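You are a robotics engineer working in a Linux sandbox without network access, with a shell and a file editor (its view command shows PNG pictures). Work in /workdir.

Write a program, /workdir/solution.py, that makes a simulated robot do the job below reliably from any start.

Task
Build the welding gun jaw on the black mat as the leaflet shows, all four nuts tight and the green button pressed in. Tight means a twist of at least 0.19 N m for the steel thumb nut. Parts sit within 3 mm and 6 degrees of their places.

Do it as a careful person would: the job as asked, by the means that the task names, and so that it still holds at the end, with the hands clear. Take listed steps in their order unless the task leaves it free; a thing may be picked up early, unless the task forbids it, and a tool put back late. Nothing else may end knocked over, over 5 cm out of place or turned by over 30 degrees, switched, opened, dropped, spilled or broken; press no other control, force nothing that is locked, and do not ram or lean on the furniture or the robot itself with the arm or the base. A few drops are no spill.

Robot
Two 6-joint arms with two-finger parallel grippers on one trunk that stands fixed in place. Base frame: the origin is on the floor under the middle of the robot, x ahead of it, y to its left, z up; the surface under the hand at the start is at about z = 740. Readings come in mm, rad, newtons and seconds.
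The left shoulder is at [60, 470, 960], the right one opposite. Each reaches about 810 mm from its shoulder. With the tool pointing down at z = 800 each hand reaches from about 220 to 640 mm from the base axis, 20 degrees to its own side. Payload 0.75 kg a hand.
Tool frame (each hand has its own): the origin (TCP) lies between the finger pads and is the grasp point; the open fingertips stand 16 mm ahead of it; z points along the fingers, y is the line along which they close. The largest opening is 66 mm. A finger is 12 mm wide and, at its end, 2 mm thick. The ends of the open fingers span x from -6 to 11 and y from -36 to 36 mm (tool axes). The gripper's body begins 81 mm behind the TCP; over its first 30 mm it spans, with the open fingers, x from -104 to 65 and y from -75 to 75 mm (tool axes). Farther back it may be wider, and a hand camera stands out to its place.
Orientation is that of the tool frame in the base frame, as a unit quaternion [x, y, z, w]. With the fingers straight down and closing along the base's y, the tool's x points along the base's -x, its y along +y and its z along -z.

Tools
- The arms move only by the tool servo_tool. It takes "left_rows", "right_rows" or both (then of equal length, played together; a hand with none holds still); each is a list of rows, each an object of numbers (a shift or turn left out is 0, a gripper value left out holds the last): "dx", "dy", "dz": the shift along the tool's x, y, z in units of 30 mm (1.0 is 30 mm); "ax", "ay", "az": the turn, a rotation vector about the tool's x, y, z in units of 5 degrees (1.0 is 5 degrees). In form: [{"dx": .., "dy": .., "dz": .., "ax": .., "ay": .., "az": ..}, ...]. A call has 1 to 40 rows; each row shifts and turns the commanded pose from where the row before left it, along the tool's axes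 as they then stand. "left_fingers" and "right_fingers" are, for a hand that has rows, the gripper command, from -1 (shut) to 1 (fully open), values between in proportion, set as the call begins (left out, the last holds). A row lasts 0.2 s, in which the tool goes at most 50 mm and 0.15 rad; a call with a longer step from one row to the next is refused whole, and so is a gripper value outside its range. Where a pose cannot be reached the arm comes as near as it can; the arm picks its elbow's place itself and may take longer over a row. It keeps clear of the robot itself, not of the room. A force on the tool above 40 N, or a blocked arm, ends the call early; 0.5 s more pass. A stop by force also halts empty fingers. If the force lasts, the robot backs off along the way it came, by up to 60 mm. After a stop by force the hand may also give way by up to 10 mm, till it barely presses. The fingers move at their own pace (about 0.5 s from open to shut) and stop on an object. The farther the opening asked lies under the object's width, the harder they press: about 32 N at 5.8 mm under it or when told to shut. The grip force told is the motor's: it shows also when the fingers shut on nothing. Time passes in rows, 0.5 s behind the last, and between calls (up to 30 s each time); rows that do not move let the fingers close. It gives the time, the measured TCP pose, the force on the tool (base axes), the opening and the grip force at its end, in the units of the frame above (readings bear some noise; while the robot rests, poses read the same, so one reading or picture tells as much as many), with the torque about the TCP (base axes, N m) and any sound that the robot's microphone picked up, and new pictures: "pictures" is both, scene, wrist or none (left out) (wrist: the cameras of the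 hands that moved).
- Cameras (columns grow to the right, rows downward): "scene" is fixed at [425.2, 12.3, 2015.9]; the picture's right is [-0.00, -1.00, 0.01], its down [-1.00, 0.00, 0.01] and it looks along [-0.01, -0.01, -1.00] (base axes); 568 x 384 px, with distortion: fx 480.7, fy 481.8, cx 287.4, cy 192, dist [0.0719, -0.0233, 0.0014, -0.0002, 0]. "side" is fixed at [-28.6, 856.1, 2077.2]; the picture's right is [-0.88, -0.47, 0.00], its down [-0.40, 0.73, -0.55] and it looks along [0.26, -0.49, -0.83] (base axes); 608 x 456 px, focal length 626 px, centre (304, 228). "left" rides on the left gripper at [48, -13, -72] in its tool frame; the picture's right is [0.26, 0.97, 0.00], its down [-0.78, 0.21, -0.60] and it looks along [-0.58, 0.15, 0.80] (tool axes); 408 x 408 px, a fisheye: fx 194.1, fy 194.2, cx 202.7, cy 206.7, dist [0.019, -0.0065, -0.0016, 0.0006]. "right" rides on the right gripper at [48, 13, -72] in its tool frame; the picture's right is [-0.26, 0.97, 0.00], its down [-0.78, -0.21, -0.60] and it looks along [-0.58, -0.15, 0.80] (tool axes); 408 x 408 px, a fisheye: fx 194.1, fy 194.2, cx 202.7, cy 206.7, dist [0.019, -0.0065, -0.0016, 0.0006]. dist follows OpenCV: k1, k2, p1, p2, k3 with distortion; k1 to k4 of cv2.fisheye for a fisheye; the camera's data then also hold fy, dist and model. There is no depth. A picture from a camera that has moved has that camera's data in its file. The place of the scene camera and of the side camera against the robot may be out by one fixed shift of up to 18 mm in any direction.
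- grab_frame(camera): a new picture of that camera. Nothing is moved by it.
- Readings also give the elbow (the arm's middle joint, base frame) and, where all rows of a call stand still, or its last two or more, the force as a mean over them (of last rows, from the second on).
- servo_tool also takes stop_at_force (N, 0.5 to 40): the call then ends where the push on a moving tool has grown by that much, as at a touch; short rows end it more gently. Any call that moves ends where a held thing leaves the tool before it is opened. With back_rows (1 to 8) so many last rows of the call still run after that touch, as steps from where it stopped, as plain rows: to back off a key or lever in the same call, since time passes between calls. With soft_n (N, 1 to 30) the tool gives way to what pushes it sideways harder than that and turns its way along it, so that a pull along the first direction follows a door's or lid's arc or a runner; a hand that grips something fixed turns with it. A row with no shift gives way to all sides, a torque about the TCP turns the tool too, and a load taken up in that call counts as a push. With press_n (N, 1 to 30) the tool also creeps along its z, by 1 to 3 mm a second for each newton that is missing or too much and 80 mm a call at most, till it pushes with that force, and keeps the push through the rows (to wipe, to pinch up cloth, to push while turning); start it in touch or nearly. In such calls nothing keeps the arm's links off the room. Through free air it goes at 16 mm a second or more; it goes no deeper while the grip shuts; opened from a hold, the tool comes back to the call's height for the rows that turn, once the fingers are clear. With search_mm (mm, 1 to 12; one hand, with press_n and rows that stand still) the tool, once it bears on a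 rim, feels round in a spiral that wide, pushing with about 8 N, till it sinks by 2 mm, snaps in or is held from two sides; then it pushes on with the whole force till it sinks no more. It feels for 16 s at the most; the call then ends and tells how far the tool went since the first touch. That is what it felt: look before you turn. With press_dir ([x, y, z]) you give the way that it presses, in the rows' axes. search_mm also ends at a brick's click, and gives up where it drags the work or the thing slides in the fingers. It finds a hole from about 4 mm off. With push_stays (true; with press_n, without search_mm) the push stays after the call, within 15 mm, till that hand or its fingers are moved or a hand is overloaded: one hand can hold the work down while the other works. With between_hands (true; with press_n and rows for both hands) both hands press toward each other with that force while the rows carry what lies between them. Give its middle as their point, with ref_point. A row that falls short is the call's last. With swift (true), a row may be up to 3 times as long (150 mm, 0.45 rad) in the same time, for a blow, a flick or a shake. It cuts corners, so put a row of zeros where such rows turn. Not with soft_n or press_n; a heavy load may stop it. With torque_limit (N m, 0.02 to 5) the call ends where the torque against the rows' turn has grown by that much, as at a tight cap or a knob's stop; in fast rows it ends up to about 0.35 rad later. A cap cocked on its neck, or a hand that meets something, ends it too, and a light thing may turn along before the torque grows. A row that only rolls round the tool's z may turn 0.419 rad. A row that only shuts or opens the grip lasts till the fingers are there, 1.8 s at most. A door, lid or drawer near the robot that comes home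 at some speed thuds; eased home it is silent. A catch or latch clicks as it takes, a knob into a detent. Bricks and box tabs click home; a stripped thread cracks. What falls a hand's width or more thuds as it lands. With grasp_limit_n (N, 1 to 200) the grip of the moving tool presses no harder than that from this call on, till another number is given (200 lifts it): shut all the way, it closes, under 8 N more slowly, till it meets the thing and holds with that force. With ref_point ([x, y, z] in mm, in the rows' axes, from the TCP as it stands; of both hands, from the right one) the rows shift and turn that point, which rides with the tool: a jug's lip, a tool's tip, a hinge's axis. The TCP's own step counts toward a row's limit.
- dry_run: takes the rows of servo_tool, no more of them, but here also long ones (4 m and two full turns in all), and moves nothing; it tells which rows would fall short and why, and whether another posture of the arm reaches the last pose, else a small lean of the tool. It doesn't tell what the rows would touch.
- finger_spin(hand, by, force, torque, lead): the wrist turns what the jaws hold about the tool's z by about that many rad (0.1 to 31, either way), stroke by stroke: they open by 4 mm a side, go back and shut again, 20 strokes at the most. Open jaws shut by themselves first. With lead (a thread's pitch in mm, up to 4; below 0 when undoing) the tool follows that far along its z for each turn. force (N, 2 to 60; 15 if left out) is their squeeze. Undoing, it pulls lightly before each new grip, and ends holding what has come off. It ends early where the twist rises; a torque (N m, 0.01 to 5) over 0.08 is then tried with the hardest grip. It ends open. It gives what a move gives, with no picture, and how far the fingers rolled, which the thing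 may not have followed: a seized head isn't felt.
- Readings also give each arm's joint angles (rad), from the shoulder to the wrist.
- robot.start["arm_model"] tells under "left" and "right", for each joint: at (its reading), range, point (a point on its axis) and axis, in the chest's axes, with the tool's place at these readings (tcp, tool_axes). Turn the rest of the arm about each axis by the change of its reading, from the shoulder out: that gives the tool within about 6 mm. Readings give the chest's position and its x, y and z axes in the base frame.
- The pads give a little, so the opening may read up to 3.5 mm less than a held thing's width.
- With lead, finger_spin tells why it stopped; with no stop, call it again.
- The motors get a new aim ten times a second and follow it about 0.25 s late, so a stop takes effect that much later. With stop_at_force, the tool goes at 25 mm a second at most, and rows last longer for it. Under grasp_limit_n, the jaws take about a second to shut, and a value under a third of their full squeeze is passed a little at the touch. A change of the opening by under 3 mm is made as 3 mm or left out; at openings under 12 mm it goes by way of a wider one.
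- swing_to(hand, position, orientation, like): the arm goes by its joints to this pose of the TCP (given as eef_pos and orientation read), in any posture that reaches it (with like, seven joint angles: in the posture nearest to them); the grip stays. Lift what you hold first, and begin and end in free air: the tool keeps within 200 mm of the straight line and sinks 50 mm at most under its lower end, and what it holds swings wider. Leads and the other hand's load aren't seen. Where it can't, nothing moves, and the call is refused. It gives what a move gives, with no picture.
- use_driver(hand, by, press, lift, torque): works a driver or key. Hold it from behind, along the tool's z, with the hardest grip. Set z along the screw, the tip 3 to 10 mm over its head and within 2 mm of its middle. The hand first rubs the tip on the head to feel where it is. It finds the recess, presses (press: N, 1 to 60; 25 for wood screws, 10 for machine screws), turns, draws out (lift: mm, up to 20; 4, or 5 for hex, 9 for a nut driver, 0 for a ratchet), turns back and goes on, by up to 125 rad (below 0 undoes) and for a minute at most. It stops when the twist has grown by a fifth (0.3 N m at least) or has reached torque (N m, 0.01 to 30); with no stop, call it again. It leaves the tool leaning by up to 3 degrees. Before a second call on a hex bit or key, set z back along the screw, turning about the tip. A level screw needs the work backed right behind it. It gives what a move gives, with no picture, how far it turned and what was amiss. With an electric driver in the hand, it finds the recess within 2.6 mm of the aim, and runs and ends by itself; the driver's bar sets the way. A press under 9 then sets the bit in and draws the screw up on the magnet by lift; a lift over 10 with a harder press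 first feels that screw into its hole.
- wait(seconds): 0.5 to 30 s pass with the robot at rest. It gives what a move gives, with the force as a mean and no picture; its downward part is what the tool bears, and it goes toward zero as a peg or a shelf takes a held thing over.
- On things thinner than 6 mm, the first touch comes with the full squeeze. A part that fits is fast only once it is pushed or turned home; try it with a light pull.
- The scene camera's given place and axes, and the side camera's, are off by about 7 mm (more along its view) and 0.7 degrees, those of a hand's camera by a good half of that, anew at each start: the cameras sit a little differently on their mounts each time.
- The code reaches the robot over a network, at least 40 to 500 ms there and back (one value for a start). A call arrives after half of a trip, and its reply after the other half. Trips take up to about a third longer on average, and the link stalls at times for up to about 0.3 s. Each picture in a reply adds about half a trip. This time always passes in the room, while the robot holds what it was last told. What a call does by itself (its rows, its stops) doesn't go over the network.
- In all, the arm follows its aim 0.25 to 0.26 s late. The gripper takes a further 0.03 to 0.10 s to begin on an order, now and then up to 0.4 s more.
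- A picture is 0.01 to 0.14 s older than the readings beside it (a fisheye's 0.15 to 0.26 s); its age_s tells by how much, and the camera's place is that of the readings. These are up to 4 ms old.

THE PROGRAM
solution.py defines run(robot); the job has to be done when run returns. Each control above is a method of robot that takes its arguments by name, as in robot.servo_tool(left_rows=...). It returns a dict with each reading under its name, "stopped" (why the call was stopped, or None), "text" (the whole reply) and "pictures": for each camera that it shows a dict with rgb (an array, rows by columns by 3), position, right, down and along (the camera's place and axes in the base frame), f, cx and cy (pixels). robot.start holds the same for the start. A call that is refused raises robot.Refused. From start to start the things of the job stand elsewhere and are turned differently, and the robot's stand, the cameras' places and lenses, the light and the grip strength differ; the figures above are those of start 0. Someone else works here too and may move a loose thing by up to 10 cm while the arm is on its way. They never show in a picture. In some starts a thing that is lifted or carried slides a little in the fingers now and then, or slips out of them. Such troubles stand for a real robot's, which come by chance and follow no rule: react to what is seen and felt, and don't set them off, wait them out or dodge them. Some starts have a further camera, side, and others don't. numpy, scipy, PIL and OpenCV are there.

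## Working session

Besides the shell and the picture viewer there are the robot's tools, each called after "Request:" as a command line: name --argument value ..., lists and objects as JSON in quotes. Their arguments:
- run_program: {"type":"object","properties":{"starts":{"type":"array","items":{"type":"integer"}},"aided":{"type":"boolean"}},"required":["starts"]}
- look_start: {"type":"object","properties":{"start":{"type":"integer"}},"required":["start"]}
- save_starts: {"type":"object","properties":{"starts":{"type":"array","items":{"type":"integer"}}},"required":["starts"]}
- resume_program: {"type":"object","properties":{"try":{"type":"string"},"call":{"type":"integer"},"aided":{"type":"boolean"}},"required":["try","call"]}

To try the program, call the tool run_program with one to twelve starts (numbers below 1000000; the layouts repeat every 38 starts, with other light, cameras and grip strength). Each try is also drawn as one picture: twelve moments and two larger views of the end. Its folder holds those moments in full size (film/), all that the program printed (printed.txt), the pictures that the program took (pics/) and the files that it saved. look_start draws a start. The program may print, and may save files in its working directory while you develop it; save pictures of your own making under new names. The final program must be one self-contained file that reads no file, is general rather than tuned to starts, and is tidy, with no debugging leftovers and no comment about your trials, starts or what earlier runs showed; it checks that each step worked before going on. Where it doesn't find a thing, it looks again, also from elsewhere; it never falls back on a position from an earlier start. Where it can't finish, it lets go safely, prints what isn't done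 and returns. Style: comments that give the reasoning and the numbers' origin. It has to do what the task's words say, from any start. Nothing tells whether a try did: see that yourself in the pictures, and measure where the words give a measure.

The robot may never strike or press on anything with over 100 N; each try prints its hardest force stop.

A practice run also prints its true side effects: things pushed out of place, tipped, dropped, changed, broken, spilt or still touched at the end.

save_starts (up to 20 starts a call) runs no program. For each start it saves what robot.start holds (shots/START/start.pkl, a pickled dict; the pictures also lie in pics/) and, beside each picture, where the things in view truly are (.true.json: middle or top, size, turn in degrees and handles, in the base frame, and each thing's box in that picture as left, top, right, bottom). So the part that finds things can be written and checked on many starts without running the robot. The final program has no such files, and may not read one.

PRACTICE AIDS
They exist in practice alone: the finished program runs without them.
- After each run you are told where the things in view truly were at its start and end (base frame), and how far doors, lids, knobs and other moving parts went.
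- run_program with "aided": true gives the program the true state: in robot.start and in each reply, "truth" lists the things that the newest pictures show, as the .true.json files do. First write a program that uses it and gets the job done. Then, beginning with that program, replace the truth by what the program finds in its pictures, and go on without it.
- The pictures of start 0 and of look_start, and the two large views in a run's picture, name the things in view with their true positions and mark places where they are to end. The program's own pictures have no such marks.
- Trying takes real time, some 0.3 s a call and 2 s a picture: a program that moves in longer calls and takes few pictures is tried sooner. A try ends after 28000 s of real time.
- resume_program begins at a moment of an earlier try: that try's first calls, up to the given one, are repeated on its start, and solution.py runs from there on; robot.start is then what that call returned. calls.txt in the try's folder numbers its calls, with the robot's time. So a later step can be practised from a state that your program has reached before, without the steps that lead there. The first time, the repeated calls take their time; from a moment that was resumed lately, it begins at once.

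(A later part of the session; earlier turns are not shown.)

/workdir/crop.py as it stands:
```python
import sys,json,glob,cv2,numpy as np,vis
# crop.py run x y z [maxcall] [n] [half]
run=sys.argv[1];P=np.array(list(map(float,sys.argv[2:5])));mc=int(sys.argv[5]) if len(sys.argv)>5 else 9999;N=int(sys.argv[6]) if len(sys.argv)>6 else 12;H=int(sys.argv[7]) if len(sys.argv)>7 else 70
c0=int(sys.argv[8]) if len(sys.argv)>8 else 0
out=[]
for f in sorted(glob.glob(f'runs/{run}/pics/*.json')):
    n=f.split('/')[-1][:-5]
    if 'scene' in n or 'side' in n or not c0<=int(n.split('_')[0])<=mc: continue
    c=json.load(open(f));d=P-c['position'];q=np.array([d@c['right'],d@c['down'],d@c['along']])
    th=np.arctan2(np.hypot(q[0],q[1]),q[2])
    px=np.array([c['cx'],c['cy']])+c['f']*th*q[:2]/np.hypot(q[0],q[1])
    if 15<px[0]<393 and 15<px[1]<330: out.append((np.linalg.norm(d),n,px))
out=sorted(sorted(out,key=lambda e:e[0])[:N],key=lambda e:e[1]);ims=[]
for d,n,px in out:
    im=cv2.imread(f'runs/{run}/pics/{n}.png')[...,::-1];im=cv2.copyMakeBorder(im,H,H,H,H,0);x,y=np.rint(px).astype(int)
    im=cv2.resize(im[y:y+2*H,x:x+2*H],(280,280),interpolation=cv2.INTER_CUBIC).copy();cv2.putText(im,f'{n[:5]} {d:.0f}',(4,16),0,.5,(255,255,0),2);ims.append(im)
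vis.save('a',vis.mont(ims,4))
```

Request:
run_program --starts '[122,140,150,116,119,121,123,128,130,134,143,147]'

```text
start 122: the program ran to its end; ended at 2099 s after 667 calls; force stops 0; side effects: none; picture: runs/057_start122/film.png
truly, at the start (base frame, mm): brown insulating strip middle [262.0, -240.0, 755.0], turned -100.0 degrees; white insulating sleeve middle [345.0, 139.0, 755.0], turned -148.0 degrees; white thrust washer middle [530.0, 387.0, 769.0], turned -90.0 degrees; brown insulating washer middle [530.0, 237.0, 768.0], turned -90.0 degrees; brown insulating strip middle [320.0, -250.0, 755.0], turned -100.0 degrees; white insulating sleeve middle [225.0, 384.0, 773.0], turned -166.0 degrees; white thrust washer middle [530.0, 312.0, 769.0], turned -90.0 degrees; brown insulating washer middle [475.0, 237.0, 768.0], turned -90.0 degrees; straight copper arm middle [293.0, -5.0, 749.0], turned -90.0 degrees; brass pivot bush middle [601.0, 296.0, 755.0], turned 29.0 degrees; hooked copper arm middle [257.0, 348.0, 749.0], turned -90.0 degrees; small air cylinder middle [383.0, -336.0, 754.0], turned -88.0 degrees; steel link pin middle [646.0, 418.0, 751.0], turned -162.0 degrees; black spacer middle [320.0, 173.0, 749.0], turned 72.0 degrees; blue handle plate middle [510.0, -342.0, 760.0], turned -74.0 degrees; green trigger button middle [283.0, 168.0, 749.0], turned 112.0 degrees
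truly, at the end (base frame, mm): brown insulating strip middle [405.0, 72.0, 778.0], turned 90.0 degrees; white insulating sleeve middle [405.0, 120.0, 766.0], turned -159.0 degrees; white thrust washer middle [455.0, 0.0, 778.0], turned -150.0 degrees; brown insulating washer middle [404.0, 24.0, 791.0], turned -120.0 degrees; brown insulating strip middle [404.0, 73.0, 754.0], turned 89.0 degrees; white insulating sleeve middle [404.0, 25.0, 766.0], turned -69.0 degrees; brown insulating washer middle [404.0, 120.0, 791.0], turned -106.0 degrees; straight copper arm middle [410.0, -7.0, 766.0], turned -91.0 degrees; brass pivot bush middle [455.0, 0.0, 766.0], turned 46.0 degrees; hooked copper arm middle [476.0, -39.0, 766.0], turned -91.0 degrees; small air cylinder middle [504.0, 63.0, 765.0], turned -90.0 degrees; steel link pin middle [505.0, -1.0, 769.0], turned 145.0 degrees; black spacer middle [504.0, 125.0, 772.0], turned 41.0 degrees; blue handle plate middle [455.0, 59.0, 801.0], turned -90.0 degrees; green trigger button middle [499.0, 70.0, 792.0], turned 142.0 degrees; steel thumb nut middle [454.0, 0.0, 797.0], turned -72.0 degrees
end 2099 [] [0.31, 0.24, 0.29, 0.29]

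start 140: the program ran to its end; ended at 2219 s after 731 calls; force stops 0; side effects: none; picture: runs/057_start140/film.png
truly, at the start (base frame, mm): brown insulating strip middle [244.0, -259.0, 755.0], turned -85.0 degrees; white insulating sleeve middle [329.0, 349.0, 755.0], turned 100.0 degrees; white thrust washer middle [530.0, 437.0, 769.0], turned -90.0 degrees; brown insulating washer middle [530.0, 287.0, 768.0], turned -90.0 degrees; brown insulating strip middle [302.0, -254.0, 755.0], turned -85.0 degrees; white insulating sleeve middle [206.0, 314.0, 755.0], turned 110.0 degrees; white thrust washer middle [530.0, 362.0, 769.0], turned -90.0 degrees; brown insulating washer middle [475.0, 287.0, 768.0], turned -90.0 degrees; straight copper arm middle [326.0, 22.0, 749.0], turned -92.0 degrees; brass pivot bush middle [434.0, 242.0, 755.0], turned -102.0 degrees; hooked copper arm middle [280.0, 357.0, 749.0], turned -90.0 degrees; small air cylinder middle [380.0, -246.0, 754.0], turned -89.0 degrees; steel link pin middle [585.0, 126.0, 751.0], turned 154.0 degrees; black spacer middle [386.0, 269.0, 767.0], turned -122.0 degrees; blue handle plate middle [492.0, -295.0, 760.0], turned 91.0 degrees; green trigger button middle [590.0, 455.0, 749.0], turned -132.0 degrees
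truly, at the end (base frame, mm): brown insulating strip middle [406.0, 123.0, 778.0], turned -90.0 degrees; white insulating sleeve middle [405.0, 170.0, 766.0], turned 68.0 degrees; white thrust washer middle [455.0, 49.0, 778.0], turned 149.0 degrees; brown insulating washer middle [404.0, 74.0, 791.0], turned -121.0 degrees; brown insulating strip middle [404.0, 123.0, 754.0], turned -90.0 degrees; white insulating sleeve middle [405.0, 75.0, 766.0], turned -68.0 degrees; white thrust washer middle [455.0, 50.0, 754.0], turned -121.0 degrees; brown insulating washer middle [404.0, 169.0, 791.0], turned -121.0 degrees; straight copper arm middle [414.0, 43.0, 766.0], turned -90.0 degrees; brass pivot bush middle [455.0, 50.0, 766.0], turned -61.0 degrees; hooked copper arm middle [476.0, 11.0, 766.0], turned -92.0 degrees; small air cylinder middle [505.0, 112.0, 765.0], turned -90.0 degrees; steel link pin middle [505.0, 48.0, 769.0], turned 149.0 degrees; black spacer middle [504.0, 174.0, 772.0], turned -169.0 degrees; blue handle plate middle [456.0, 108.0, 801.0], turned -90.0 degrees; green trigger button middle [500.0, 119.0, 792.0], turned -154.0 degrees
end 2219 [] [0.31, 0.3, 0.32, 0.34]

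start 150: the program ran to its end; ended at 3634 s after 1043 calls; force stops 0; side effects: none; picture: runs/057_start150/film.png
truly, at the start (base frame, mm): brown insulating strip middle [265.0, -454.0, 755.0], turned -90.0 degrees; white insulating sleeve middle [379.0, 210.0, 773.0], turned -113.0 degrees; white thrust washer middle [536.0, 305.0, 769.0], turned -89.0 degrees; brown insulating washer middle [537.0, 155.0, 768.0], turned -89.0 degrees; brown insulating strip middle [323.0, -453.0, 755.0], turned -90.0 degrees; white insulating sleeve middle [233.0, 150.0, 746.0], turned 130.0 degrees; white thrust washer middle [537.0, 230.0, 769.0], turned -89.0 degrees; brown insulating washer middle [482.0, 155.0, 768.0], turned -89.0 degrees; straight copper arm middle [350.0, -161.0, 749.0], turned -90.0 degrees; brass pivot bush middle [217.0, 231.0, 755.0], turned -17.0 degrees; hooked copper arm middle [269.0, 178.0, 749.0], turned -90.0 degrees; small air cylinder middle [402.0, -454.0, 754.0], turned -78.0 degrees; steel link pin middle [573.0, 67.0, 751.0], turned 137.0 degrees; black spacer middle [423.0, 131.0, 767.0], turned 38.0 degrees; blue handle plate middle [541.0, -462.0, 760.0], turned -83.0 degrees; green trigger button middle [212.0, -29.0, 749.0], turned -121.0 degrees
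truly, at the end (base frame, mm): brown insulating strip middle [396.0, -48.0, 778.0], turned 96.0 degrees; white thrust washer middle [454.0, -115.0, 778.0], turned -143.0 degrees; brown insulating washer middle [401.0, -97.0, 791.0], turned -130.0 degrees; brown insulating strip middle [395.0, -49.0, 754.0], turned -83.0 degrees; white insulating sleeve middle [402.0, -96.0, 766.0], turned 29.0 degrees; white thrust washer middle [454.0, -114.0, 754.0], turned -152.0 degrees; straight copper arm middle [414.0, -127.0, 766.0], turned -83.0 degrees; brass pivot bush middle [454.0, -115.0, 766.0], turned 100.0 degrees; hooked copper arm middle [481.0, -150.0, 766.0], turned -82.0 degrees; small air cylinder middle [496.0, -46.0, 765.0], turned -83.0 degrees; steel link pin middle [503.0, -108.0, 769.0], turned 65.0 degrees; blue handle plate middle [447.0, -58.0, 801.0], turned -83.0 degrees; green trigger button middle [212.0, -29.0, 749.0], turned -121.0 degrees; steel thumb nut middle [488.0, 15.0, 803.0], turned -51.0 degrees; steel thumb nut middle [401.0, -96.0, 802.0], turned -82.0 degrees; steel thumb nut middle [454.0, -115.0, 797.0], turned 26.0 degrees
                                                                                                                                                             ^^^^^^^^^^^^^^^^^^^
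<run_path>.Abort: time

start 116: the program ran to its end; ended at 2179 s after 696 calls; force stops 0; side effects: none; picture: runs/057_start116/film.png
truly, at the start (base frame, mm): brown insulating strip middle [264.0, -267.0, 755.0], turned -116.0 degrees; white insulating sleeve middle [610.0, 284.0, 755.0], turned 117.0 degrees; white thrust washer middle [530.0, 337.0, 769.0], turned -90.0 degrees; brown insulating washer middle [530.0, 187.0, 768.0], turned -90.0 degrees; brown insulating strip middle [317.0, -293.0, 755.0], turned -116.0 degrees; white insulating sleeve middle [488.0, 135.0, 746.0], turned 0.0 degrees; white thrust washer middle [530.0, 262.0, 769.0], turned -90.0 degrees; brown insulating washer middle [475.0, 187.0, 768.0], turned -90.0 degrees; straight copper arm middle [285.0, 26.0, 749.0], turned -85.0 degrees; brass pivot bush middle [415.0, 131.0, 755.0], turned -30.0 degrees; hooked copper arm middle [229.0, 360.0, 749.0], turned -96.0 degrees; small air cylinder middle [414.0, -380.0, 754.0], turned -101.0 degrees; steel link pin middle [611.0, 215.0, 751.0], turned 47.0 degrees; black spacer middle [582.0, 328.0, 749.0], turned 58.0 degrees; blue handle plate middle [535.0, -373.0, 760.0], turned -95.0 degrees; green trigger button middle [563.0, 82.0, 749.0], turned 14.0 degrees
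truly, at the end (base frame, mm): brown insulating strip middle [406.0, 25.0, 778.0], turned 90.0 degrees; white insulating sleeve middle [405.0, 72.0, 766.0], turned 68.0 degrees; white thrust washer middle [454.0, -48.0, 778.0], turned 29.0 degrees; brown insulating washer middle [405.0, -23.0, 791.0], turned -121.0 degrees; brown insulating strip middle [404.0, 26.0, 754.0], turned 90.0 degrees; white insulating sleeve middle [405.0, -23.0, 766.0], turned -22.0 degrees; brown insulating washer middle [405.0, 71.0, 791.0], turned -152.0 degrees; straight copper arm middle [412.0, -55.0, 766.0], turned -90.0 degrees; hooked copper arm middle [476.0, -87.0, 766.0], turned -90.0 degrees; small air cylinder middle [504.0, 15.0, 765.0], turned -91.0 degrees; steel link pin middle [504.0, -48.0, 769.0], turned 34.0 degrees; black spacer middle [504.0, 76.0, 772.0], turned -17.0 degrees; blue handle plate middle [456.0, 10.0, 801.0], turned -90.0 degrees; green trigger button middle [500.0, 22.0, 792.0], turned -30.0 degrees; steel thumb nut middle [505.0, 77.0, 797.0], turned 89.0 degrees; steel thumb nut middle [454.0, -48.0, 797.0], turned 156.0 degrees
end 2179 [] [0.35, 0.37, 0.34, 0.35]

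start 119: the program ran to its end; ended at 1423 s after 361 calls; force stops 0; side effects: none; picture: runs/057_start119/film.png
truly, at the start (base frame, mm): brown insulating strip middle [223.0, -327.0, 744.0], turned 16.0 degrees; white insulating sleeve middle [267.0, 387.0, 756.0], turned 122.0 degrees; white thrust washer middle [559.0, 393.0, 769.0], turned -92.0 degrees; brown insulating washer middle [554.0, 243.0, 768.0], turned -92.0 degrees; brown insulating strip middle [322.0, -475.0, 743.0], turned -81.0 degrees; white insulating sleeve middle [624.0, 387.0, 755.0], turned -79.0 degrees; white thrust washer middle [556.0, 318.0, 769.0], turned -92.0 degrees; brown insulating washer middle [499.0, 245.0, 768.0], turned -92.0 degrees; straight copper arm middle [273.0, 36.0, 749.0], turned -90.0 degrees; brass pivot bush middle [516.0, 193.0, 749.0], turned 0.0 degrees; hooked copper arm middle [291.0, 353.0, 749.0], turned -83.0 degrees; small air cylinder middle [314.0, -239.0, 754.0], turned -179.0 degrees; steel link pin middle [453.0, 470.0, 751.0], turned -172.0 degrees; black spacer middle [454.0, 231.0, 767.0], turned 160.0 degrees; blue handle plate middle [496.0, -358.0, 760.0], turned -63.0 degrees; green trigger button middle [559.0, 51.0, 749.0], turned 125.0 degrees
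truly, at the end (base frame, mm): brown insulating strip middle [223.0, -327.0, 744.0], turned 16.0 degrees; white insulating sleeve middle [267.0, 387.0, 756.0], turned 122.0 degrees; white thrust washer middle [559.0, 393.0, 769.0], turned -92.0 degrees; brown insulating washer middle [554.0, 243.0, 768.0], turned -92.0 degrees; brown insulating strip middle [322.0, -475.0, 743.0], turned -81.0 degrees; white insulating sleeve middle [405.0, 121.0, 766.0], turned -113.0 degrees; white thrust washer middle [556.0, 318.0, 769.0], turned -92.0 degrees; brown insulating washer middle [499.0, 245.0, 768.0], turned -92.0 degrees; straight copper arm middle [273.0, 36.0, 749.0], turned -90.0 degrees; brass pivot bush middle [454.0, 0.0, 766.0], turned -33.0 degrees; hooked copper arm middle [291.0, 353.0, 749.0], turned -83.0 degrees; small air cylinder middle [314.0, -239.0, 754.0], turned -179.0 degrees; steel link pin middle [453.0, 470.0, 751.0], turned -172.0 degrees; black spacer middle [454.0, 231.0, 767.0], turned 160.0 degrees; blue handle plate middle [496.0, -358.0, 760.0], turned -63.0 degrees; green trigger button middle [559.0, 51.0, 749.0], turned 125.0 degrees
                                                                                                                                                             ^^^^^^^^^^^^^^^^^^^
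<run_path>.Abort: time

start 121: the program ran to its end; ended at 2410 s after 690 calls; force stops 0; side effects: none; picture: runs/057_start121/film.png
truly, at the start (base frame, mm): brown insulating strip middle [368.0, -297.0, 755.0], turned -90.0 degrees; white insulating sleeve middle [578.0, 377.0, 773.0], turned 71.0 degrees; white thrust washer middle [630.0, 437.0, 769.0], turned -90.0 degrees; brown insulating washer middle [630.0, 287.0, 768.0], turned -90.0 degrees; brown insulating strip middle [426.0, -297.0, 755.0], turned -90.0 degrees; white insulating sleeve middle [511.0, 423.0, 773.0], turned -95.0 degrees; white thrust washer middle [630.0, 362.0, 769.0], turned -90.0 degrees; brown insulating washer middle [575.0, 287.0, 768.0], turned -90.0 degrees; straight copper arm middle [403.0, -19.0, 749.0], turned -75.0 degrees; brass pivot bush middle [348.0, 357.0, 773.0], turned -156.0 degrees; hooked copper arm middle [384.0, 329.0, 749.0], turned -89.0 degrees; small air cylinder middle [526.0, -245.0, 754.0], turned -115.0 degrees; steel link pin middle [489.0, 229.0, 747.0], turned 173.0 degrees; black spacer middle [354.0, 168.0, 749.0], turned 114.0 degrees; blue handle plate middle [720.0, -283.0, 760.0], turned 143.0 degrees; green trigger button middle [710.0, 397.0, 749.0], turned -130.0 degrees
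truly, at the end (base frame, mm): brown insulating strip middle [460.0, 160.0, 785.0], turned -99.0 degrees; white insulating sleeve middle [468.0, 209.0, 766.0], turned 15.0 degrees; white thrust washer middle [500.0, 82.0, 780.0], turned -164.0 degrees; brown insulating washer middle [629.0, 288.0, 768.0], turned -91.0 degrees; brown insulating strip middle [461.0, 163.0, 754.0], turned 83.0 degrees; white insulating sleeve middle [454.0, 115.0, 766.0], turned -165.0 degrees; white thrust washer middle [499.0, 83.0, 754.0], turned -131.0 degrees; brown insulating washer middle [574.0, 288.0, 768.0], turned -91.0 degrees; straight copper arm middle [455.0, 82.0, 764.0], turned -99.0 degrees; brass pivot bush middle [499.0, 83.0, 766.0], turned 68.0 degrees; hooked copper arm middle [515.0, 42.0, 764.0], turned -99.0 degrees; small air cylinder middle [559.0, 137.0, 765.0], turned -99.0 degrees; steel link pin middle [489.0, 243.0, 747.0], turned 171.0 degrees; black spacer middle [567.0, 199.0, 772.0], turned 78.0 degrees; blue handle plate middle [720.0, -283.0, 760.0], turned 143.0 degrees; green trigger button middle [710.0, 397.0, 749.0], turned -130.0 degrees
                                                                                                                                                             ^^^^^^^^^^^^^^^^^^^
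<run_path>.Abort: time

start 123: the program ran to its end; ended at 2821 s after 921 calls; force stops 0; side effects: none; picture: runs/057_start123/film.png
truly, at the start (base frame, mm): brown insulating strip middle [351.0, -326.0, 755.0], turned -91.0 degrees; white insulating sleeve middle [712.0, 254.0, 755.0], turned 72.0 degrees; white thrust washer middle [630.0, 337.0, 769.0], turned -90.0 degrees; brown insulating washer middle [630.0, 187.0, 768.0], turned -90.0 degrees; brown insulating strip middle [409.0, -327.0, 755.0], turned -91.0 degrees; white insulating sleeve middle [433.0, 203.0, 755.0], turned 156.0 degrees; white thrust washer middle [630.0, 262.0, 769.0], turned -90.0 degrees; brown insulating washer middle [575.0, 187.0, 768.0], turned -90.0 degrees; straight copper arm middle [406.0, -99.0, 749.0], turned -79.0 degrees; brass pivot bush middle [660.0, 418.0, 755.0], turned 16.0 degrees; hooked copper arm middle [372.0, 266.0, 749.0], turned -87.0 degrees; small air cylinder middle [466.0, -363.0, 754.0], turned -87.0 degrees; steel link pin middle [461.0, 408.0, 751.0], turned -67.0 degrees; black spacer middle [611.0, 397.0, 749.0], turned -130.0 degrees; blue handle plate middle [639.0, -414.0, 760.0], turned 157.0 degrees; green trigger button middle [566.0, 415.0, 749.0], turned -150.0 degrees
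truly, at the end (base frame, mm): brown insulating strip middle [508.0, 18.0, 778.0], turned -88.0 degrees; white insulating sleeve middle [509.0, -30.0, 766.0], turned 24.0 degrees; white thrust washer middle [560.0, -53.0, 778.0], turned -88.0 degrees; brown insulating washer middle [508.0, -30.0, 791.0], turned -134.0 degrees; brown insulating strip middle [507.0, 18.0, 754.0], turned -89.0 degrees; white insulating sleeve middle [506.0, 65.0, 766.0], turned 114.0 degrees; white thrust washer middle [559.0, -52.0, 754.0], turned -92.0 degrees; brown insulating washer middle [505.0, 65.0, 791.0], turned -134.0 degrees; straight copper arm middle [518.0, -61.0, 766.0], turned -88.0 degrees; brass pivot bush middle [560.0, -52.0, 766.0], turned -94.0 degrees; hooked copper arm middle [583.0, -90.0, 766.0], turned -88.0 degrees; small air cylinder middle [607.0, 13.0, 765.0], turned -88.0 degrees; steel link pin middle [609.0, -51.0, 769.0], turned -144.0 degrees; black spacer middle [604.0, 74.0, 772.0], turned -130.0 degrees; blue handle plate middle [559.0, 7.0, 801.0], turned -88.0 degrees; green trigger button middle [602.0, 20.0, 792.0], turned 122.0 degrees
end 2821 [] [0.25, 0.25, 0.23, 0.25]

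start 128: the program ran to its end; ended at 2195 s after 733 calls; force stops 0; side effects: none; picture: runs/057_start128/film.png
truly, at the start (base frame, mm): brown insulating strip middle [326.0, -291.0, 755.0], turned -62.0 degrees; white insulating sleeve middle [267.0, 248.0, 755.0], turned -144.0 degrees; white thrust washer middle [580.0, 437.0, 769.0], turned -90.0 degrees; brown insulating washer middle [580.0, 287.0, 768.0], turned -90.0 degrees; brown insulating strip middle [377.0, -264.0, 755.0], turned -62.0 degrees; white insulating sleeve middle [650.0, 205.0, 755.0], turned 24.0 degrees; white thrust washer middle [580.0, 362.0, 769.0], turned -90.0 degrees; brown insulating washer middle [525.0, 287.0, 768.0], turned -90.0 degrees; straight copper arm middle [343.0, 45.0, 749.0], turned -90.0 degrees; brass pivot bush middle [476.0, 237.0, 756.0], turned 149.0 degrees; hooked copper arm middle [330.0, 357.0, 749.0], turned -90.0 degrees; small air cylinder middle [478.0, -230.0, 754.0], turned 107.0 degrees; steel link pin middle [557.0, 549.0, 751.0], turned -94.0 degrees; black spacer middle [408.0, 519.0, 749.0], turned 2.0 degrees; blue handle plate middle [740.0, -291.0, 760.0], turned -100.0 degrees; green trigger button middle [296.0, 135.0, 749.0], turned -89.0 degrees
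truly, at the end (base frame, mm): brown insulating strip middle [455.0, 127.0, 778.0], turned -91.0 degrees; white insulating sleeve middle [455.0, 79.0, 766.0], turned -157.0 degrees; white thrust washer middle [505.0, 53.0, 778.0], turned 151.0 degrees; brown insulating washer middle [455.0, 79.0, 791.0], turned -121.0 degrees; brown insulating strip middle [455.0, 128.0, 754.0], turned 91.0 degrees; white insulating sleeve middle [455.0, 174.0, 766.0], turned 113.0 degrees; white thrust washer middle [505.0, 54.0, 754.0], turned -120.0 degrees; brown insulating washer middle [455.0, 174.0, 791.0], turned -162.0 degrees; straight copper arm middle [463.0, 46.0, 766.0], turned -90.0 degrees; hooked copper arm middle [527.0, 15.0, 766.0], turned -91.0 degrees; small air cylinder middle [555.0, 117.0, 765.0], turned -90.0 degrees; steel link pin middle [555.0, 53.0, 769.0], turned -151.0 degrees; black spacer middle [555.0, 178.0, 772.0], turned -103.0 degrees; blue handle plate middle [506.0, 111.0, 801.0], turned -90.0 degrees; green trigger button middle [550.0, 123.0, 792.0], turned -58.0 degrees; steel thumb nut middle [455.0, 79.0, 802.0], turned 65.0 degrees
end 2195 [] [0.29, 0.31, 0.34, 0.33]

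start 130: the program ran to its end; ended at 2388 s after 791 calls; force stops 0; side effects: none; picture: runs/057_start130/film.png
truly, at the start (base frame, mm): brown insulating strip middle [319.0, -252.0, 755.0], turned -97.0 degrees; white insulating sleeve middle [441.0, 552.0, 755.0], turned -33.0 degrees; white thrust washer middle [530.0, 487.0, 769.0], turned -90.0 degrees; brown insulating washer middle [530.0, 337.0, 768.0], turned -90.0 degrees; brown insulating strip middle [377.0, -260.0, 755.0], turned -97.0 degrees; white insulating sleeve middle [622.0, 483.0, 755.0], turned 129.0 degrees; white thrust washer middle [530.0, 412.0, 769.0], turned -90.0 degrees; brown insulating washer middle [475.0, 337.0, 768.0], turned -90.0 degrees; straight copper arm middle [278.0, 28.0, 749.0], turned -92.0 degrees; brass pivot bush middle [397.0, 350.0, 773.0], turned -55.0 degrees; hooked copper arm middle [276.0, 400.0, 749.0], turned -91.0 degrees; small air cylinder middle [587.0, -68.0, 754.0], turned 94.0 degrees; steel link pin middle [440.0, 604.0, 751.0], turned -129.0 degrees; black spacer middle [227.0, 423.0, 749.0], turned 45.0 degrees; blue handle plate middle [561.0, -270.0, 760.0], turned -119.0 degrees; green trigger button middle [390.0, 273.0, 752.0], turned -32.0 degrees
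truly, at the end (base frame, mm): brown insulating strip middle [403.0, 171.0, 778.0], turned -90.0 degrees; white thrust washer middle [454.0, 100.0, 778.0], turned -168.0 degrees; brown insulating washer middle [404.0, 124.0, 791.0], turned -122.0 degrees; brown insulating strip middle [403.0, 173.0, 754.0], turned -90.0 degrees; white insulating sleeve middle [403.0, 220.0, 766.0], turned 105.0 degrees; white thrust washer middle [454.0, 101.0, 754.0], turned -120.0 degrees; brown insulating washer middle [403.0, 219.0, 791.0], turned -108.0 degrees; straight copper arm middle [412.0, 93.0, 766.0], turned -90.0 degrees; brass pivot bush middle [454.0, 100.0, 766.0], turned -94.0 degrees; hooked copper arm middle [476.0, 61.0, 766.0], turned -91.0 degrees; small air cylinder middle [504.0, 163.0, 765.0], turned -90.0 degrees; black spacer middle [503.0, 225.0, 772.0], turned -30.0 degrees; blue handle plate middle [454.0, 158.0, 801.0], turned -90.0 degrees; green trigger button middle [498.0, 170.0, 792.0], turned 155.0 degrees; steel thumb nut middle [454.0, 100.0, 797.0], turned -114.0 degrees; steel thumb nut middle [404.0, 125.0, 802.0], turned 163.0 degrees
end 2388 [] [0.26, 0.28, 0.26, 0.31]

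start 134: the program ran to its end; ended at 2628 s after 977 calls; force stops 0; side effects: none; picture: runs/057_start134/film.png
truly, at the start (base frame, mm): brown insulating strip middle [226.0, -273.0, 755.0], turned -106.0 degrees; white insulating sleeve middle [279.0, 286.0, 755.0], turned -119.0 degrees; white thrust washer middle [480.0, 387.0, 769.0], turned -90.0 degrees; brown insulating washer middle [480.0, 237.0, 768.0], turned -90.0 degrees; brown insulating strip middle [282.0, -289.0, 755.0], turned -106.0 degrees; white insulating sleeve middle [299.0, 436.0, 755.0], turned -7.0 degrees; white thrust washer middle [480.0, 312.0, 769.0], turned -90.0 degrees; brown insulating washer middle [425.0, 237.0, 768.0], turned -90.0 degrees; straight copper arm middle [258.0, -46.0, 749.0], turned -90.0 degrees; brass pivot bush middle [204.0, 187.0, 755.0], turned -133.0 degrees; hooked copper arm middle [230.0, 307.0, 749.0], turned -90.0 degrees; small air cylinder middle [410.0, -259.0, 754.0], turned -172.0 degrees; steel link pin middle [612.0, 260.0, 751.0], turned 177.0 degrees; black spacer middle [441.0, 443.0, 749.0], turned -78.0 degrees; blue handle plate middle [504.0, -394.0, 760.0], turned -17.0 degrees; green trigger button middle [395.0, 486.0, 749.0], turned 76.0 degrees
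truly, at the end (base frame, mm): brown insulating strip middle [356.0, 71.0, 778.0], turned 90.0 degrees; white insulating sleeve middle [355.0, 120.0, 766.0], turned -157.0 degrees; white thrust washer middle [406.0, 0.0, 778.0], turned -148.0 degrees; brown insulating washer middle [355.0, 25.0, 791.0], turned -137.0 degrees; brown insulating strip middle [355.0, 72.0, 754.0], turned 90.0 degrees; white insulating sleeve middle [356.0, 25.0, 766.0], turned -22.0 degrees; white thrust washer middle [405.0, 1.0, 754.0], turned -136.0 degrees; brown insulating washer middle [354.0, 120.0, 791.0], turned -123.0 degrees; straight copper arm middle [363.0, -8.0, 766.0], turned -90.0 degrees; brass pivot bush middle [406.0, 0.0, 766.0], turned -45.0 degrees; hooked copper arm middle [428.0, -38.0, 766.0], turned -90.0 degrees; small air cylinder middle [455.0, 64.0, 765.0], turned -90.0 degrees; steel link pin middle [455.0, 0.0, 769.0], turned 146.0 degrees; black spacer middle [454.0, 125.0, 772.0], turned -92.0 degrees; blue handle plate middle [407.0, 58.0, 801.0], turned -90.0 degrees; green trigger button middle [451.0, 69.0, 792.0], turned 33.0 degrees
end 2628 [] [0.24, 0.26, 0.2, 0.26]

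start 143: the program ran to its end; ended at 2850 s after 1055 calls; force stops 0; side effects: none; picture: runs/057_start143/film.png
truly, at the start (base frame, mm): brown insulating strip middle [392.0, -427.0, 755.0], turned -106.0 degrees; white insulating sleeve middle [481.0, 167.0, 773.0], turned 149.0 degrees; white thrust washer middle [630.0, 287.0, 769.0], turned -90.0 degrees; brown insulating washer middle [630.0, 137.0, 768.0], turned -90.0 degrees; brown insulating strip middle [448.0, -444.0, 755.0], turned -106.0 degrees; white insulating sleeve middle [329.0, 4.0, 755.0], turned 43.0 degrees; white thrust washer middle [630.0, 212.0, 769.0], turned -90.0 degrees; brown insulating washer middle [575.0, 137.0, 768.0], turned -90.0 degrees; straight copper arm middle [411.0, -148.0, 749.0], turned -76.0 degrees; brass pivot bush middle [682.0, 344.0, 755.0], turned -85.0 degrees; hooked copper arm middle [355.0, 288.0, 749.0], turned -83.0 degrees; small air cylinder middle [517.0, -437.0, 754.0], turned -86.0 degrees; steel link pin middle [437.0, 64.0, 751.0], turned 33.0 degrees; black spacer middle [686.0, 107.0, 749.0], turned -93.0 degrees; blue handle plate middle [672.0, -474.0, 760.0], turned 82.0 degrees; green trigger button middle [678.0, -100.0, 749.0], turned 174.0 degrees
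truly, at the end (base frame, mm): brown insulating strip middle [453.0, -147.0, 778.0], turned -73.0 degrees; white thrust washer middle [520.0, -202.0, 778.0], turned -118.0 degrees; brown insulating washer middle [465.0, -191.0, 792.0], turned -45.0 degrees; brown insulating strip middle [453.0, -146.0, 754.0], turned 106.0 degrees; white insulating sleeve middle [466.0, -192.0, 766.0], turned 39.0 degrees; white thrust washer middle [520.0, -201.0, 754.0], turned -87.0 degrees; brown insulating washer middle [440.0, -100.0, 791.0], turned -22.0 degrees; straight copper arm middle [482.0, -222.0, 766.0], turned -74.0 degrees; brass pivot bush middle [520.0, -202.0, 766.0], turned -88.0 degrees; hooked copper arm middle [553.0, -232.0, 765.0], turned -73.0 degrees; small air cylinder middle [551.0, -126.0, 765.0], turned -74.0 degrees; steel link pin middle [568.0, -187.0, 769.0], turned 2.0 degrees; black spacer middle [533.0, -68.0, 772.0], turned -30.0 degrees; blue handle plate middle [504.0, -145.0, 801.0], turned -74.0 degrees; green trigger button middle [461.0, -565.0, 749.0], turned -171.0 degrees; steel thumb nut middle [637.0, 349.0, 748.0], turned 166.0 degrees
                                                                                                                                                             ^^^^^^^^^^^^^^^^^^^
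<run_path>.Abort: time

start 147: the program ran to its end; ended at 2469 s after 757 calls; force stops 0; side effects: none; picture: runs/057_start147/film.png
truly, at the start (base frame, mm): brown insulating strip middle [252.0, -284.0, 755.0], turned -87.0 degrees; white insulating sleeve middle [252.0, 286.0, 763.0], turned 107.0 degrees; white thrust washer middle [563.0, 328.0, 769.0], turned -94.0 degrees; brown insulating washer middle [554.0, 178.0, 768.0], turned -94.0 degrees; brown insulating strip middle [309.0, -281.0, 755.0], turned -87.0 degrees; white insulating sleeve middle [389.0, 425.0, 755.0], turned -16.0 degrees; white thrust washer middle [558.0, 253.0, 769.0], turned -94.0 degrees; brown insulating washer middle [499.0, 182.0, 768.0], turned -94.0 degrees; straight copper arm middle [260.0, -50.0, 749.0], turned -95.0 degrees; brass pivot bush middle [277.0, 388.0, 755.0], turned 55.0 degrees; hooked copper arm middle [266.0, 244.0, 749.0], turned -95.0 degrees; small air cylinder middle [372.0, -338.0, 754.0], turned -91.0 degrees; steel link pin middle [625.0, 72.0, 751.0], turned 160.0 degrees; black spacer middle [426.0, 436.0, 749.0], turned -29.0 degrees; blue handle plate middle [525.0, -449.0, 760.0], turned -141.0 degrees; green trigger button middle [356.0, 400.0, 749.0], turned 2.0 degrees
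truly, at the end (base frame, mm): brown insulating strip middle [404.0, 21.0, 778.0], turned -91.0 degrees; white insulating sleeve middle [404.0, 69.0, 766.0], turned 157.0 degrees; white thrust washer middle [455.0, -50.0, 778.0], turned -175.0 degrees; brown insulating washer middle [404.0, -26.0, 791.0], turned -124.0 degrees; brown insulating strip middle [404.0, 23.0, 754.0], turned 91.0 degrees; white thrust washer middle [455.0, -50.0, 754.0], turned -153.0 degrees; brown insulating washer middle [403.0, 70.0, 791.0], turned -139.0 degrees; straight copper arm middle [410.0, -59.0, 766.0], turned -91.0 degrees; brass pivot bush middle [455.0, -50.0, 766.0], turned -134.0 degrees; hooked copper arm middle [477.0, -89.0, 766.0], turned -90.0 degrees; small air cylinder middle [504.0, 14.0, 765.0], turned -90.0 degrees; steel link pin middle [505.0, -50.0, 769.0], turned 123.0 degrees; blue handle plate middle [455.0, 9.0, 801.0], turned -90.0 degrees; green trigger button middle [499.0, 21.0, 792.0], turned 63.0 degrees; steel thumb nut middle [504.0, 75.0, 797.0], turned -157.0 degrees; steel thumb nut middle [455.0, -50.0, 797.0], turned 68.0 degrees
end 2469 [] [0.31, 0.33, 0.36, 0.3]
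```

```bash
cd /workdir; cat tr.sh seg.sh; ./tr.sh 057 | cut -c1-200 | head -220
```

```text
#!/bin/bash
# troubles per run
for d in runs/$1_start${2:-*}; do echo "== $d"; awk '/ SEAT /{s=$4; w=$0} /TROUBLE/{m=$0; sub(/.*TROUBLE /,"",m); sub(/stopped in row [0-9]+ \((left|right) hand\): /,"",m); sub(/; the commanded.*/,"",m); sub(/hand was stopped: /,"",m); printf "%s%s s%s %s | ", $1,"]",s,m} END{print ""}' $d/log.txt | cut -c1-${3:-900}; done
#!/bin/bash
# seg.sh run from to [all]
f=runs/$1/log.txt
awk -v a=$2 -v b=$3 '{c=substr($1,2)+0} c>=a&&c<=b' $f | grep -v "None stops so far" | ( [ -z "$4" ] && grep -v ' o[0-9]* [lr] ' || cat ) | cut -c1-${W:-170}
== runs/057_start116

== runs/057_start119
[187] s the white sleeve was not found | 
== runs/057_start121
[199] s the link pin was not found | [325] s5 the left the held thing left the tool | [633] s11 the link pin was not found | 
== runs/057_start122
[41] s0 the left the held thing left the tool | 
== runs/057_start123
[159] s5 the right the held thing left the tool | [194] s6 the left the held thing left the tool | 
== runs/057_start128

== runs/057_start130

== runs/057_start134

== runs/057_start140
[247] s9 the left the held thing left the tool | 
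== runs/057_start143
[640] s15 the nut does not run down | [873] s15 the nut does not run down | 
== runs/057_start147
[715] s19 the green button does not go on | 
== runs/057_start150
[308] s9 the air cylinder has swung so that its seat is out of reach | [544] s16 the thumb nut has moved | [662] s17 the thumb nut does not sit right | [831] s17 the thumb nut was not found | [980] s1
```

```bash
cd /workdir; ./seg.sh 057_start119 0 200 | cut -c1-200 | head -70; python3 crop.py 057_start119 267 387 765 200 12 50
```

```text
[28 90s] [('plate', [458, 60, 774]), ('mat', [457, -3, 741]), ('tray', [484, 323, 753]), ('arm', [272, 40, 749]), ('arm', [294, 358, 748]), ('plate', [497, -356, 759]), (
[30 129s]   confirm white sleeve True [627. 389. 755.] [('sleeve', 87, 0.88, 1)] cpu0.3
[32 141s]   confirm thumb nut True [268. 268. 750.] [('nut', 92, 0.7, 43), ('nut', 92, 0.64, 39), ('nut', 90, 0.71, 47), ('nut', 72, 0.48, 148)] cpu0.7
[34 149s]   confirm white sleeve False [312. 401. 745.] [('pin', 18, 0.4, 87), ('pin', 16, 0.41, 70), ('pin', 16, 0.45, 65), ('nut', 15, 0.27, 117), ('nut', 12, 0.41, 59)
[34 149s]   SEARCH white sleeve None
[36 160s]   confirm white sleeve False [272. 170. 757.] [('nut', 21, 0.34, 156), ('nut', 18, 0.47, 88), ('nut', 17, 0.44, 137), ('pin', 10, 0.81, 32), ('pin', 7, 0.65, 62
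[38 168s]   confirm white sleeve False [280.  66. 775.] [('pin', 11, 0.84, 29), ('nut', 9, 0.37, 155), ('nut', 6, 0.31, 119)] cpu0.9
[40 176s]   confirm white sleeve False [440. 282. 757.] [('pin', 6, 0.62, 148), ('pin', 2, 0.25, 179), ('pin', 2, 0.33, 32)] cpu1.1
[42 187s]   confirm white sleeve False [276. 388. 757.] [('nut', 28, 0.42, 55), ('nut', 25, 0.44, 59), ('pin', 20, 0.5, 61), ('nut', 18, 0.52, 106), ('nut', 17, 0.41, 33)
[44 195s]   confirm white sleeve False [442. 348. 757.] [] cpu0.9
[48 213s]   confirm white sleeve False [ 240. -498.  763.] [] cpu0.1
[50 224s]   confirm white sleeve False [ 342. -246.  793.] [] cpu0.1
[52 231s]   confirm white sleeve False [ 534. -326.  755.] [('pin', 3, 0.37, 153), ('pin', -6, 0.3, 77)] cpu1.0
[92 386s]   confirm white sleeve False [197.  43. 754.] [] cpu0.2
[94 395s]   confirm white sleeve False [ 484. -362.  773.] [] cpu0.1
[96 401s]   confirm white sleeve False [ 512. -276.  755.] [] cpu0.8
[100 418s]   confirm white sleeve False [284. 154. 775.] [('sleeve', 0, 0.43, 54)] cpu0.2
[102 424s]   confirm white sleeve False [286.  88. 775.] [] cpu0.7
[106 440s]   confirm white sleeve False [ 512. -416.  769.] [] cpu0.4
[110 453s]   confirm white sleeve False [492. 362. 757.] [] cpu0.7
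[112 464s]   confirm white sleeve False [268. 137. 777.] [('sleeve', 8, 0.31, 2)] cpu0.6
[114 472s]   confirm white sleeve False [268. 107. 777.] [('sleeve', 2, 0.16, 1)] cpu0.5
[116 482s]   confirm white sleeve False [268.  77. 777.] [('nut', 22, 0.32, 107), ('pin', 19, 0.72, 1), ('nut', 13, 0.34, 82), ('pin', 10, 0.84, 29), ('pin', 6, 0.66, 60)
[118 492s]   confirm white sleeve False [268.  47. 777.] [('sleeve', 3, 0.35, 92), ('sleeve', 3, 0.23, 1)] cpu0.6
[120 505s]   confirm white sleeve False [260. 451. 777.] [] cpu0.5
[122 514s]   confirm white sleeve False [264. 422. 777.] [] cpu0.5
[124 522s]   confirm white sleeve False [271. 367. 777.] [('pin', 3, 0.33, 55), ('pin', 2, 0.27, 84)] cpu0.5
[126 531s]   confirm white sleeve False [490. 312. 757.] [] cpu0.7
[130 545s]   confirm white sleeve False [ 424. -326.  755.] [] cpu0.2
[132 552s]   confirm white sleeve False [ 468. -410.  755.] [] cpu0.7
[134 564s]   confirm white sleeve False [ 240. -310.  763.] [] cpu0.7
[136 574s]   confirm white sleeve False [ 524. -408.  755.] [] cpu0.7
[138 582s]   confirm white sleeve False [ 280. -324.  755.] [('nut', 13, 0.36, 56), ('pin', 11, 0.5, 38), ('pin', 8, 0.41, 98), ('pin', 6, 0.46, 78), ('nut', 6, 0.32, 38)
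[169 708s]   confirm white sleeve False [270.  70. 750.] [('nut', 20, 0.32, 105), ('nut', 15, 0.27, 60), ('nut', 14, 0.35, 89), ('pin', 13, 0.55, 1), ('pin', 11, 0.75, 35
[173 725s]   confirm white sleeve False [430. 422. 775.] [] cpu0.5
[175 732s]   confirm white sleeve False [428. 328. 775.] [] cpu0.3
[177 739s]   confirm white sleeve False [394. 400. 757.] [] cpu0.2
[181 752s]   confirm white sleeve False [ 484. -340.  755.] [] cpu0.1
[183 758s]   confirm white sleeve False [ 474. -372.  793.] [] cpu0.1
[185 766s]   confirm white sleeve False [ 334. -518.  763.] [('pin', 3, 0.49, 150), ('washer', -8, 0.49, 69)] cpu0.5
[187 779s]   confirm white sleeve False [ 240. -350.  763.] [('nut', 9, 0.64, 62), ('pin', 8, 0.39, 115), ('nut', 8, 0.52, 61), ('pin', 7, 0.44, 59)] cpu0.7
[187 779s]   TROUBLE the white sleeve was not found
[195 800s]   WORK at [407.1 122.1] -90.3 cpu0.2
[195 800s] SEAT 0 brass bush wall 846 cpu 87
[197 807s]   confirm brass bush True [519. 195. 748.] [('bush', 100, 0.83, 92), ('bush', 63, 0.49, 58)] cpu0.4
[197 807s]   plan left g0 cost 4.30 tilt 40 q6 110 open 34 rise 0.0  -> GOAL [456.   2. 751.] tilt 52 q6 61 open 34 rise 22.7  cpu0.5
[197 807s]   plan left g0 cost 3.76 tilt 2 q6 61 open 34 rise 0.0  -> spot [530. 520. 749.] tilt 0 q6 51 open 34 rise 0.0  cpu2.0
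[200 816s]   hold w16.6 mid [10.49  0.   11.14] left 26.7
  File "solution.py", line 3250, in run
    try: main(robot)
         ~~~~^^^^^^^
  File "solution.py", line 3312, in main
    try: B.build()
         ~~~~~~~^^
  File "solution.py", line 3128, in build
    self.persist(self.work_at, seat)
    ~~~~~~~~~~~~^^^^^^^^^^^^^^^^^^^^
  File "solution.py", line 2426, in persist
    if step(*arguments):
       ~~~~^^^^^^^^^^^^
  File "solution.py", line 3214, in g
    t=time.process_time();r=f(self,*a,**k)
                            ~^^^^^^^^^^^^^
  File "solution.py", line 3001, in work_at
    self.search(seat.kind)
    ~~~~~~~~~~~^^^^^^^^^^^
  File "solution.py", line 3214, in g
    t=time.process_time();r=f(self,*a,**k)
                            ~^^^^^^^^^^^^^
  File "solution.py", line 2242, in search
```

View /workdir/v/a.png

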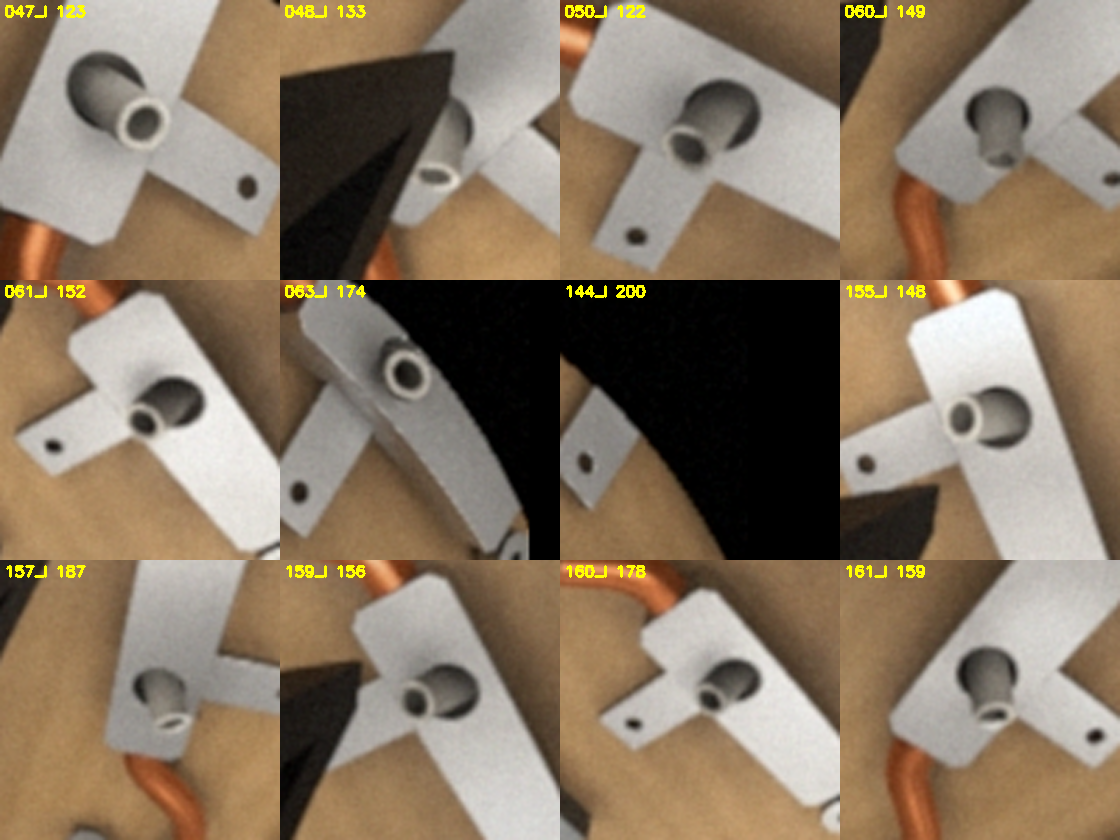

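```bash
cd /workdir; for r in runs/057_*; do echo $r $(grep " SEAT " $r/log.txt | tail -1); done; grep -n "SEAT\|TROUBLE\|SEARCH\|SLIDE\|slide\|found" runs/057_start121/log.txt | cut -c1-130 | head -40; grep "confirm" runs/057_start121/log.txt | grep -v False | cut -c1-150 | head -12;  python3 crop.py 057_start121 489 229 750 199 12 50
```

```text
runs/057_start116 [643 2069s] SEAT 19 green button wall 3020 cpu 98
runs/057_start119 [237 922s] SEAT 2 white sleeve wall 980 cpu 95
runs/057_start121 [456 1529s] SEAT 11 link pin wall 1689 cpu 145
runs/057_start122 [649 2059s] SEAT 19 green button wall 3150 cpu 98
runs/057_start123 [867 2688s] SEAT 19 green button wall 3720 cpu 132
runs/057_start128 [697 2128s] SEAT 19 green button wall 3487 cpu 104
runs/057_start130 [773 2346s] SEAT 19 green button wall 3330 cpu 107
runs/057_start134 [921 2515s] SEAT 19 green button wall 3968 cpu 99
runs/057_start140 [708 2176s] SEAT 19 green button wall 3230 cpu 120
runs/057_start143 [879 2426s] SEAT 15 thumb nut wall 4171 cpu 112
runs/057_start147 [741 2428s] SEAT 19 green button wall 3774 cpu 116
runs/057_start150 [1028 3568s] SEAT 18 thumb nut wall 4219 cpu 261
11:[34 146s]   SEARCH link pin None
176:[199 785s]   TROUBLE the link pin was not found
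181:[207 807s] SEAT 0 brass bush wall 888 cpu 96
205:[222 852s] SEAT 1 white sleeve wall 938 cpu 98
233:[237 888s] SEAT 2 white sleeve wall 982 cpu 100
289:[262 965s] SEAT 3 white washer wall 1083 cpu 103
313:[276 1000s] SEAT 4 brown strip wall 1131 cpu 105
355:[306 1090s] SLIDE [-34.43  52.23  -0.09  -0.01  -0.03 -12.  ]
364:[316 1120s]   slide True [-0.12  3.16 -0.16 -0.15 -0.03  0.4 ]
365:[316 1120s] SEAT 5 straight arm wall 1262 cpu 115
380:[325 1150s]   TROUBLE the left hand was stopped: stopped in row 6 (left hand): the held thing left the tool; the commanded pos
385:[331 1162s]   SEARCH thumb nut [412.67 104.87 755.  ]
391:[336 1178s]   found [array([358., -90., 747.]), array([561., 549., 749.]), array([667., 504., 747.]), array([425.,  99., 753.]
417:[353 1236s] SEAT 6 hooked arm wall 1370 cpu 133
443:[368 1275s] SEAT 7 white washer wall 1411 cpu 135
464:[382 1312s] SEAT 8 brown strip wall 1456 cpu 137
494:[409 1392s] SEAT 9 air cylinder wall 1543 cpu 140
544:[443 1493s] SEAT 10 black spacer wall 1642 cpu 143
572:[456 1529s] SEAT 11 link pin wall 1689 cpu 145
594:[472 1575s]   SEARCH link pin None
759:[633 2211s]   TROUBLE the link pin was not found
768:[641 2230s]   SEARCH link pin None
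[30 129s]   confirm green button True [713. 398. 748.] [('button', 102, 0.98, 1), ('button', 82, 0.73, 54), ('button', 72, 0.64, 80), ('button', 57, 0
[209 818s]   confirm brass bush True [350. 359. 772.] [('bush', 77, 0.86, 1)] cpu0.8
[224 859s]   confirm white sleeve True [580. 379. 773.] [('sleeve', 45, 0.68, 0)] cpu0.3
[239 897s]   confirm white sleeve True [513. 425. 773.] [('sleeve', 52, 0.71, 1)] cpu0.3
[264 972s]   confirm white washer True [632. 363. 769.] [('washer', 173, 0.82, 1), ('washer', 171, 0.47, 18), ('washer', 80, 0.3, 69)] cpu0.9
[320 1137s]   confirm thumb nut True [382.  60. 767.] [('nut', 54, 0.64, 1), ('nut', 42, 0.51, 18), ('nut', 40, 0.44, 49), ('nut', 36, 0.42, 178)] cpu
[370 1283s]   confirm white washer True [632. 439. 768.] [('washer', 203, 0.58, 17), ('washer', 195, 0.84, 1), ('washer', 148, 0.35, 50)] cpu1.0
[445 1503s]   confirm black spacer True [356. 168. 748.] [('spacer', 82, 0.84, 2), ('spacer', 37, 0.63, 86)] cpu0.3
```

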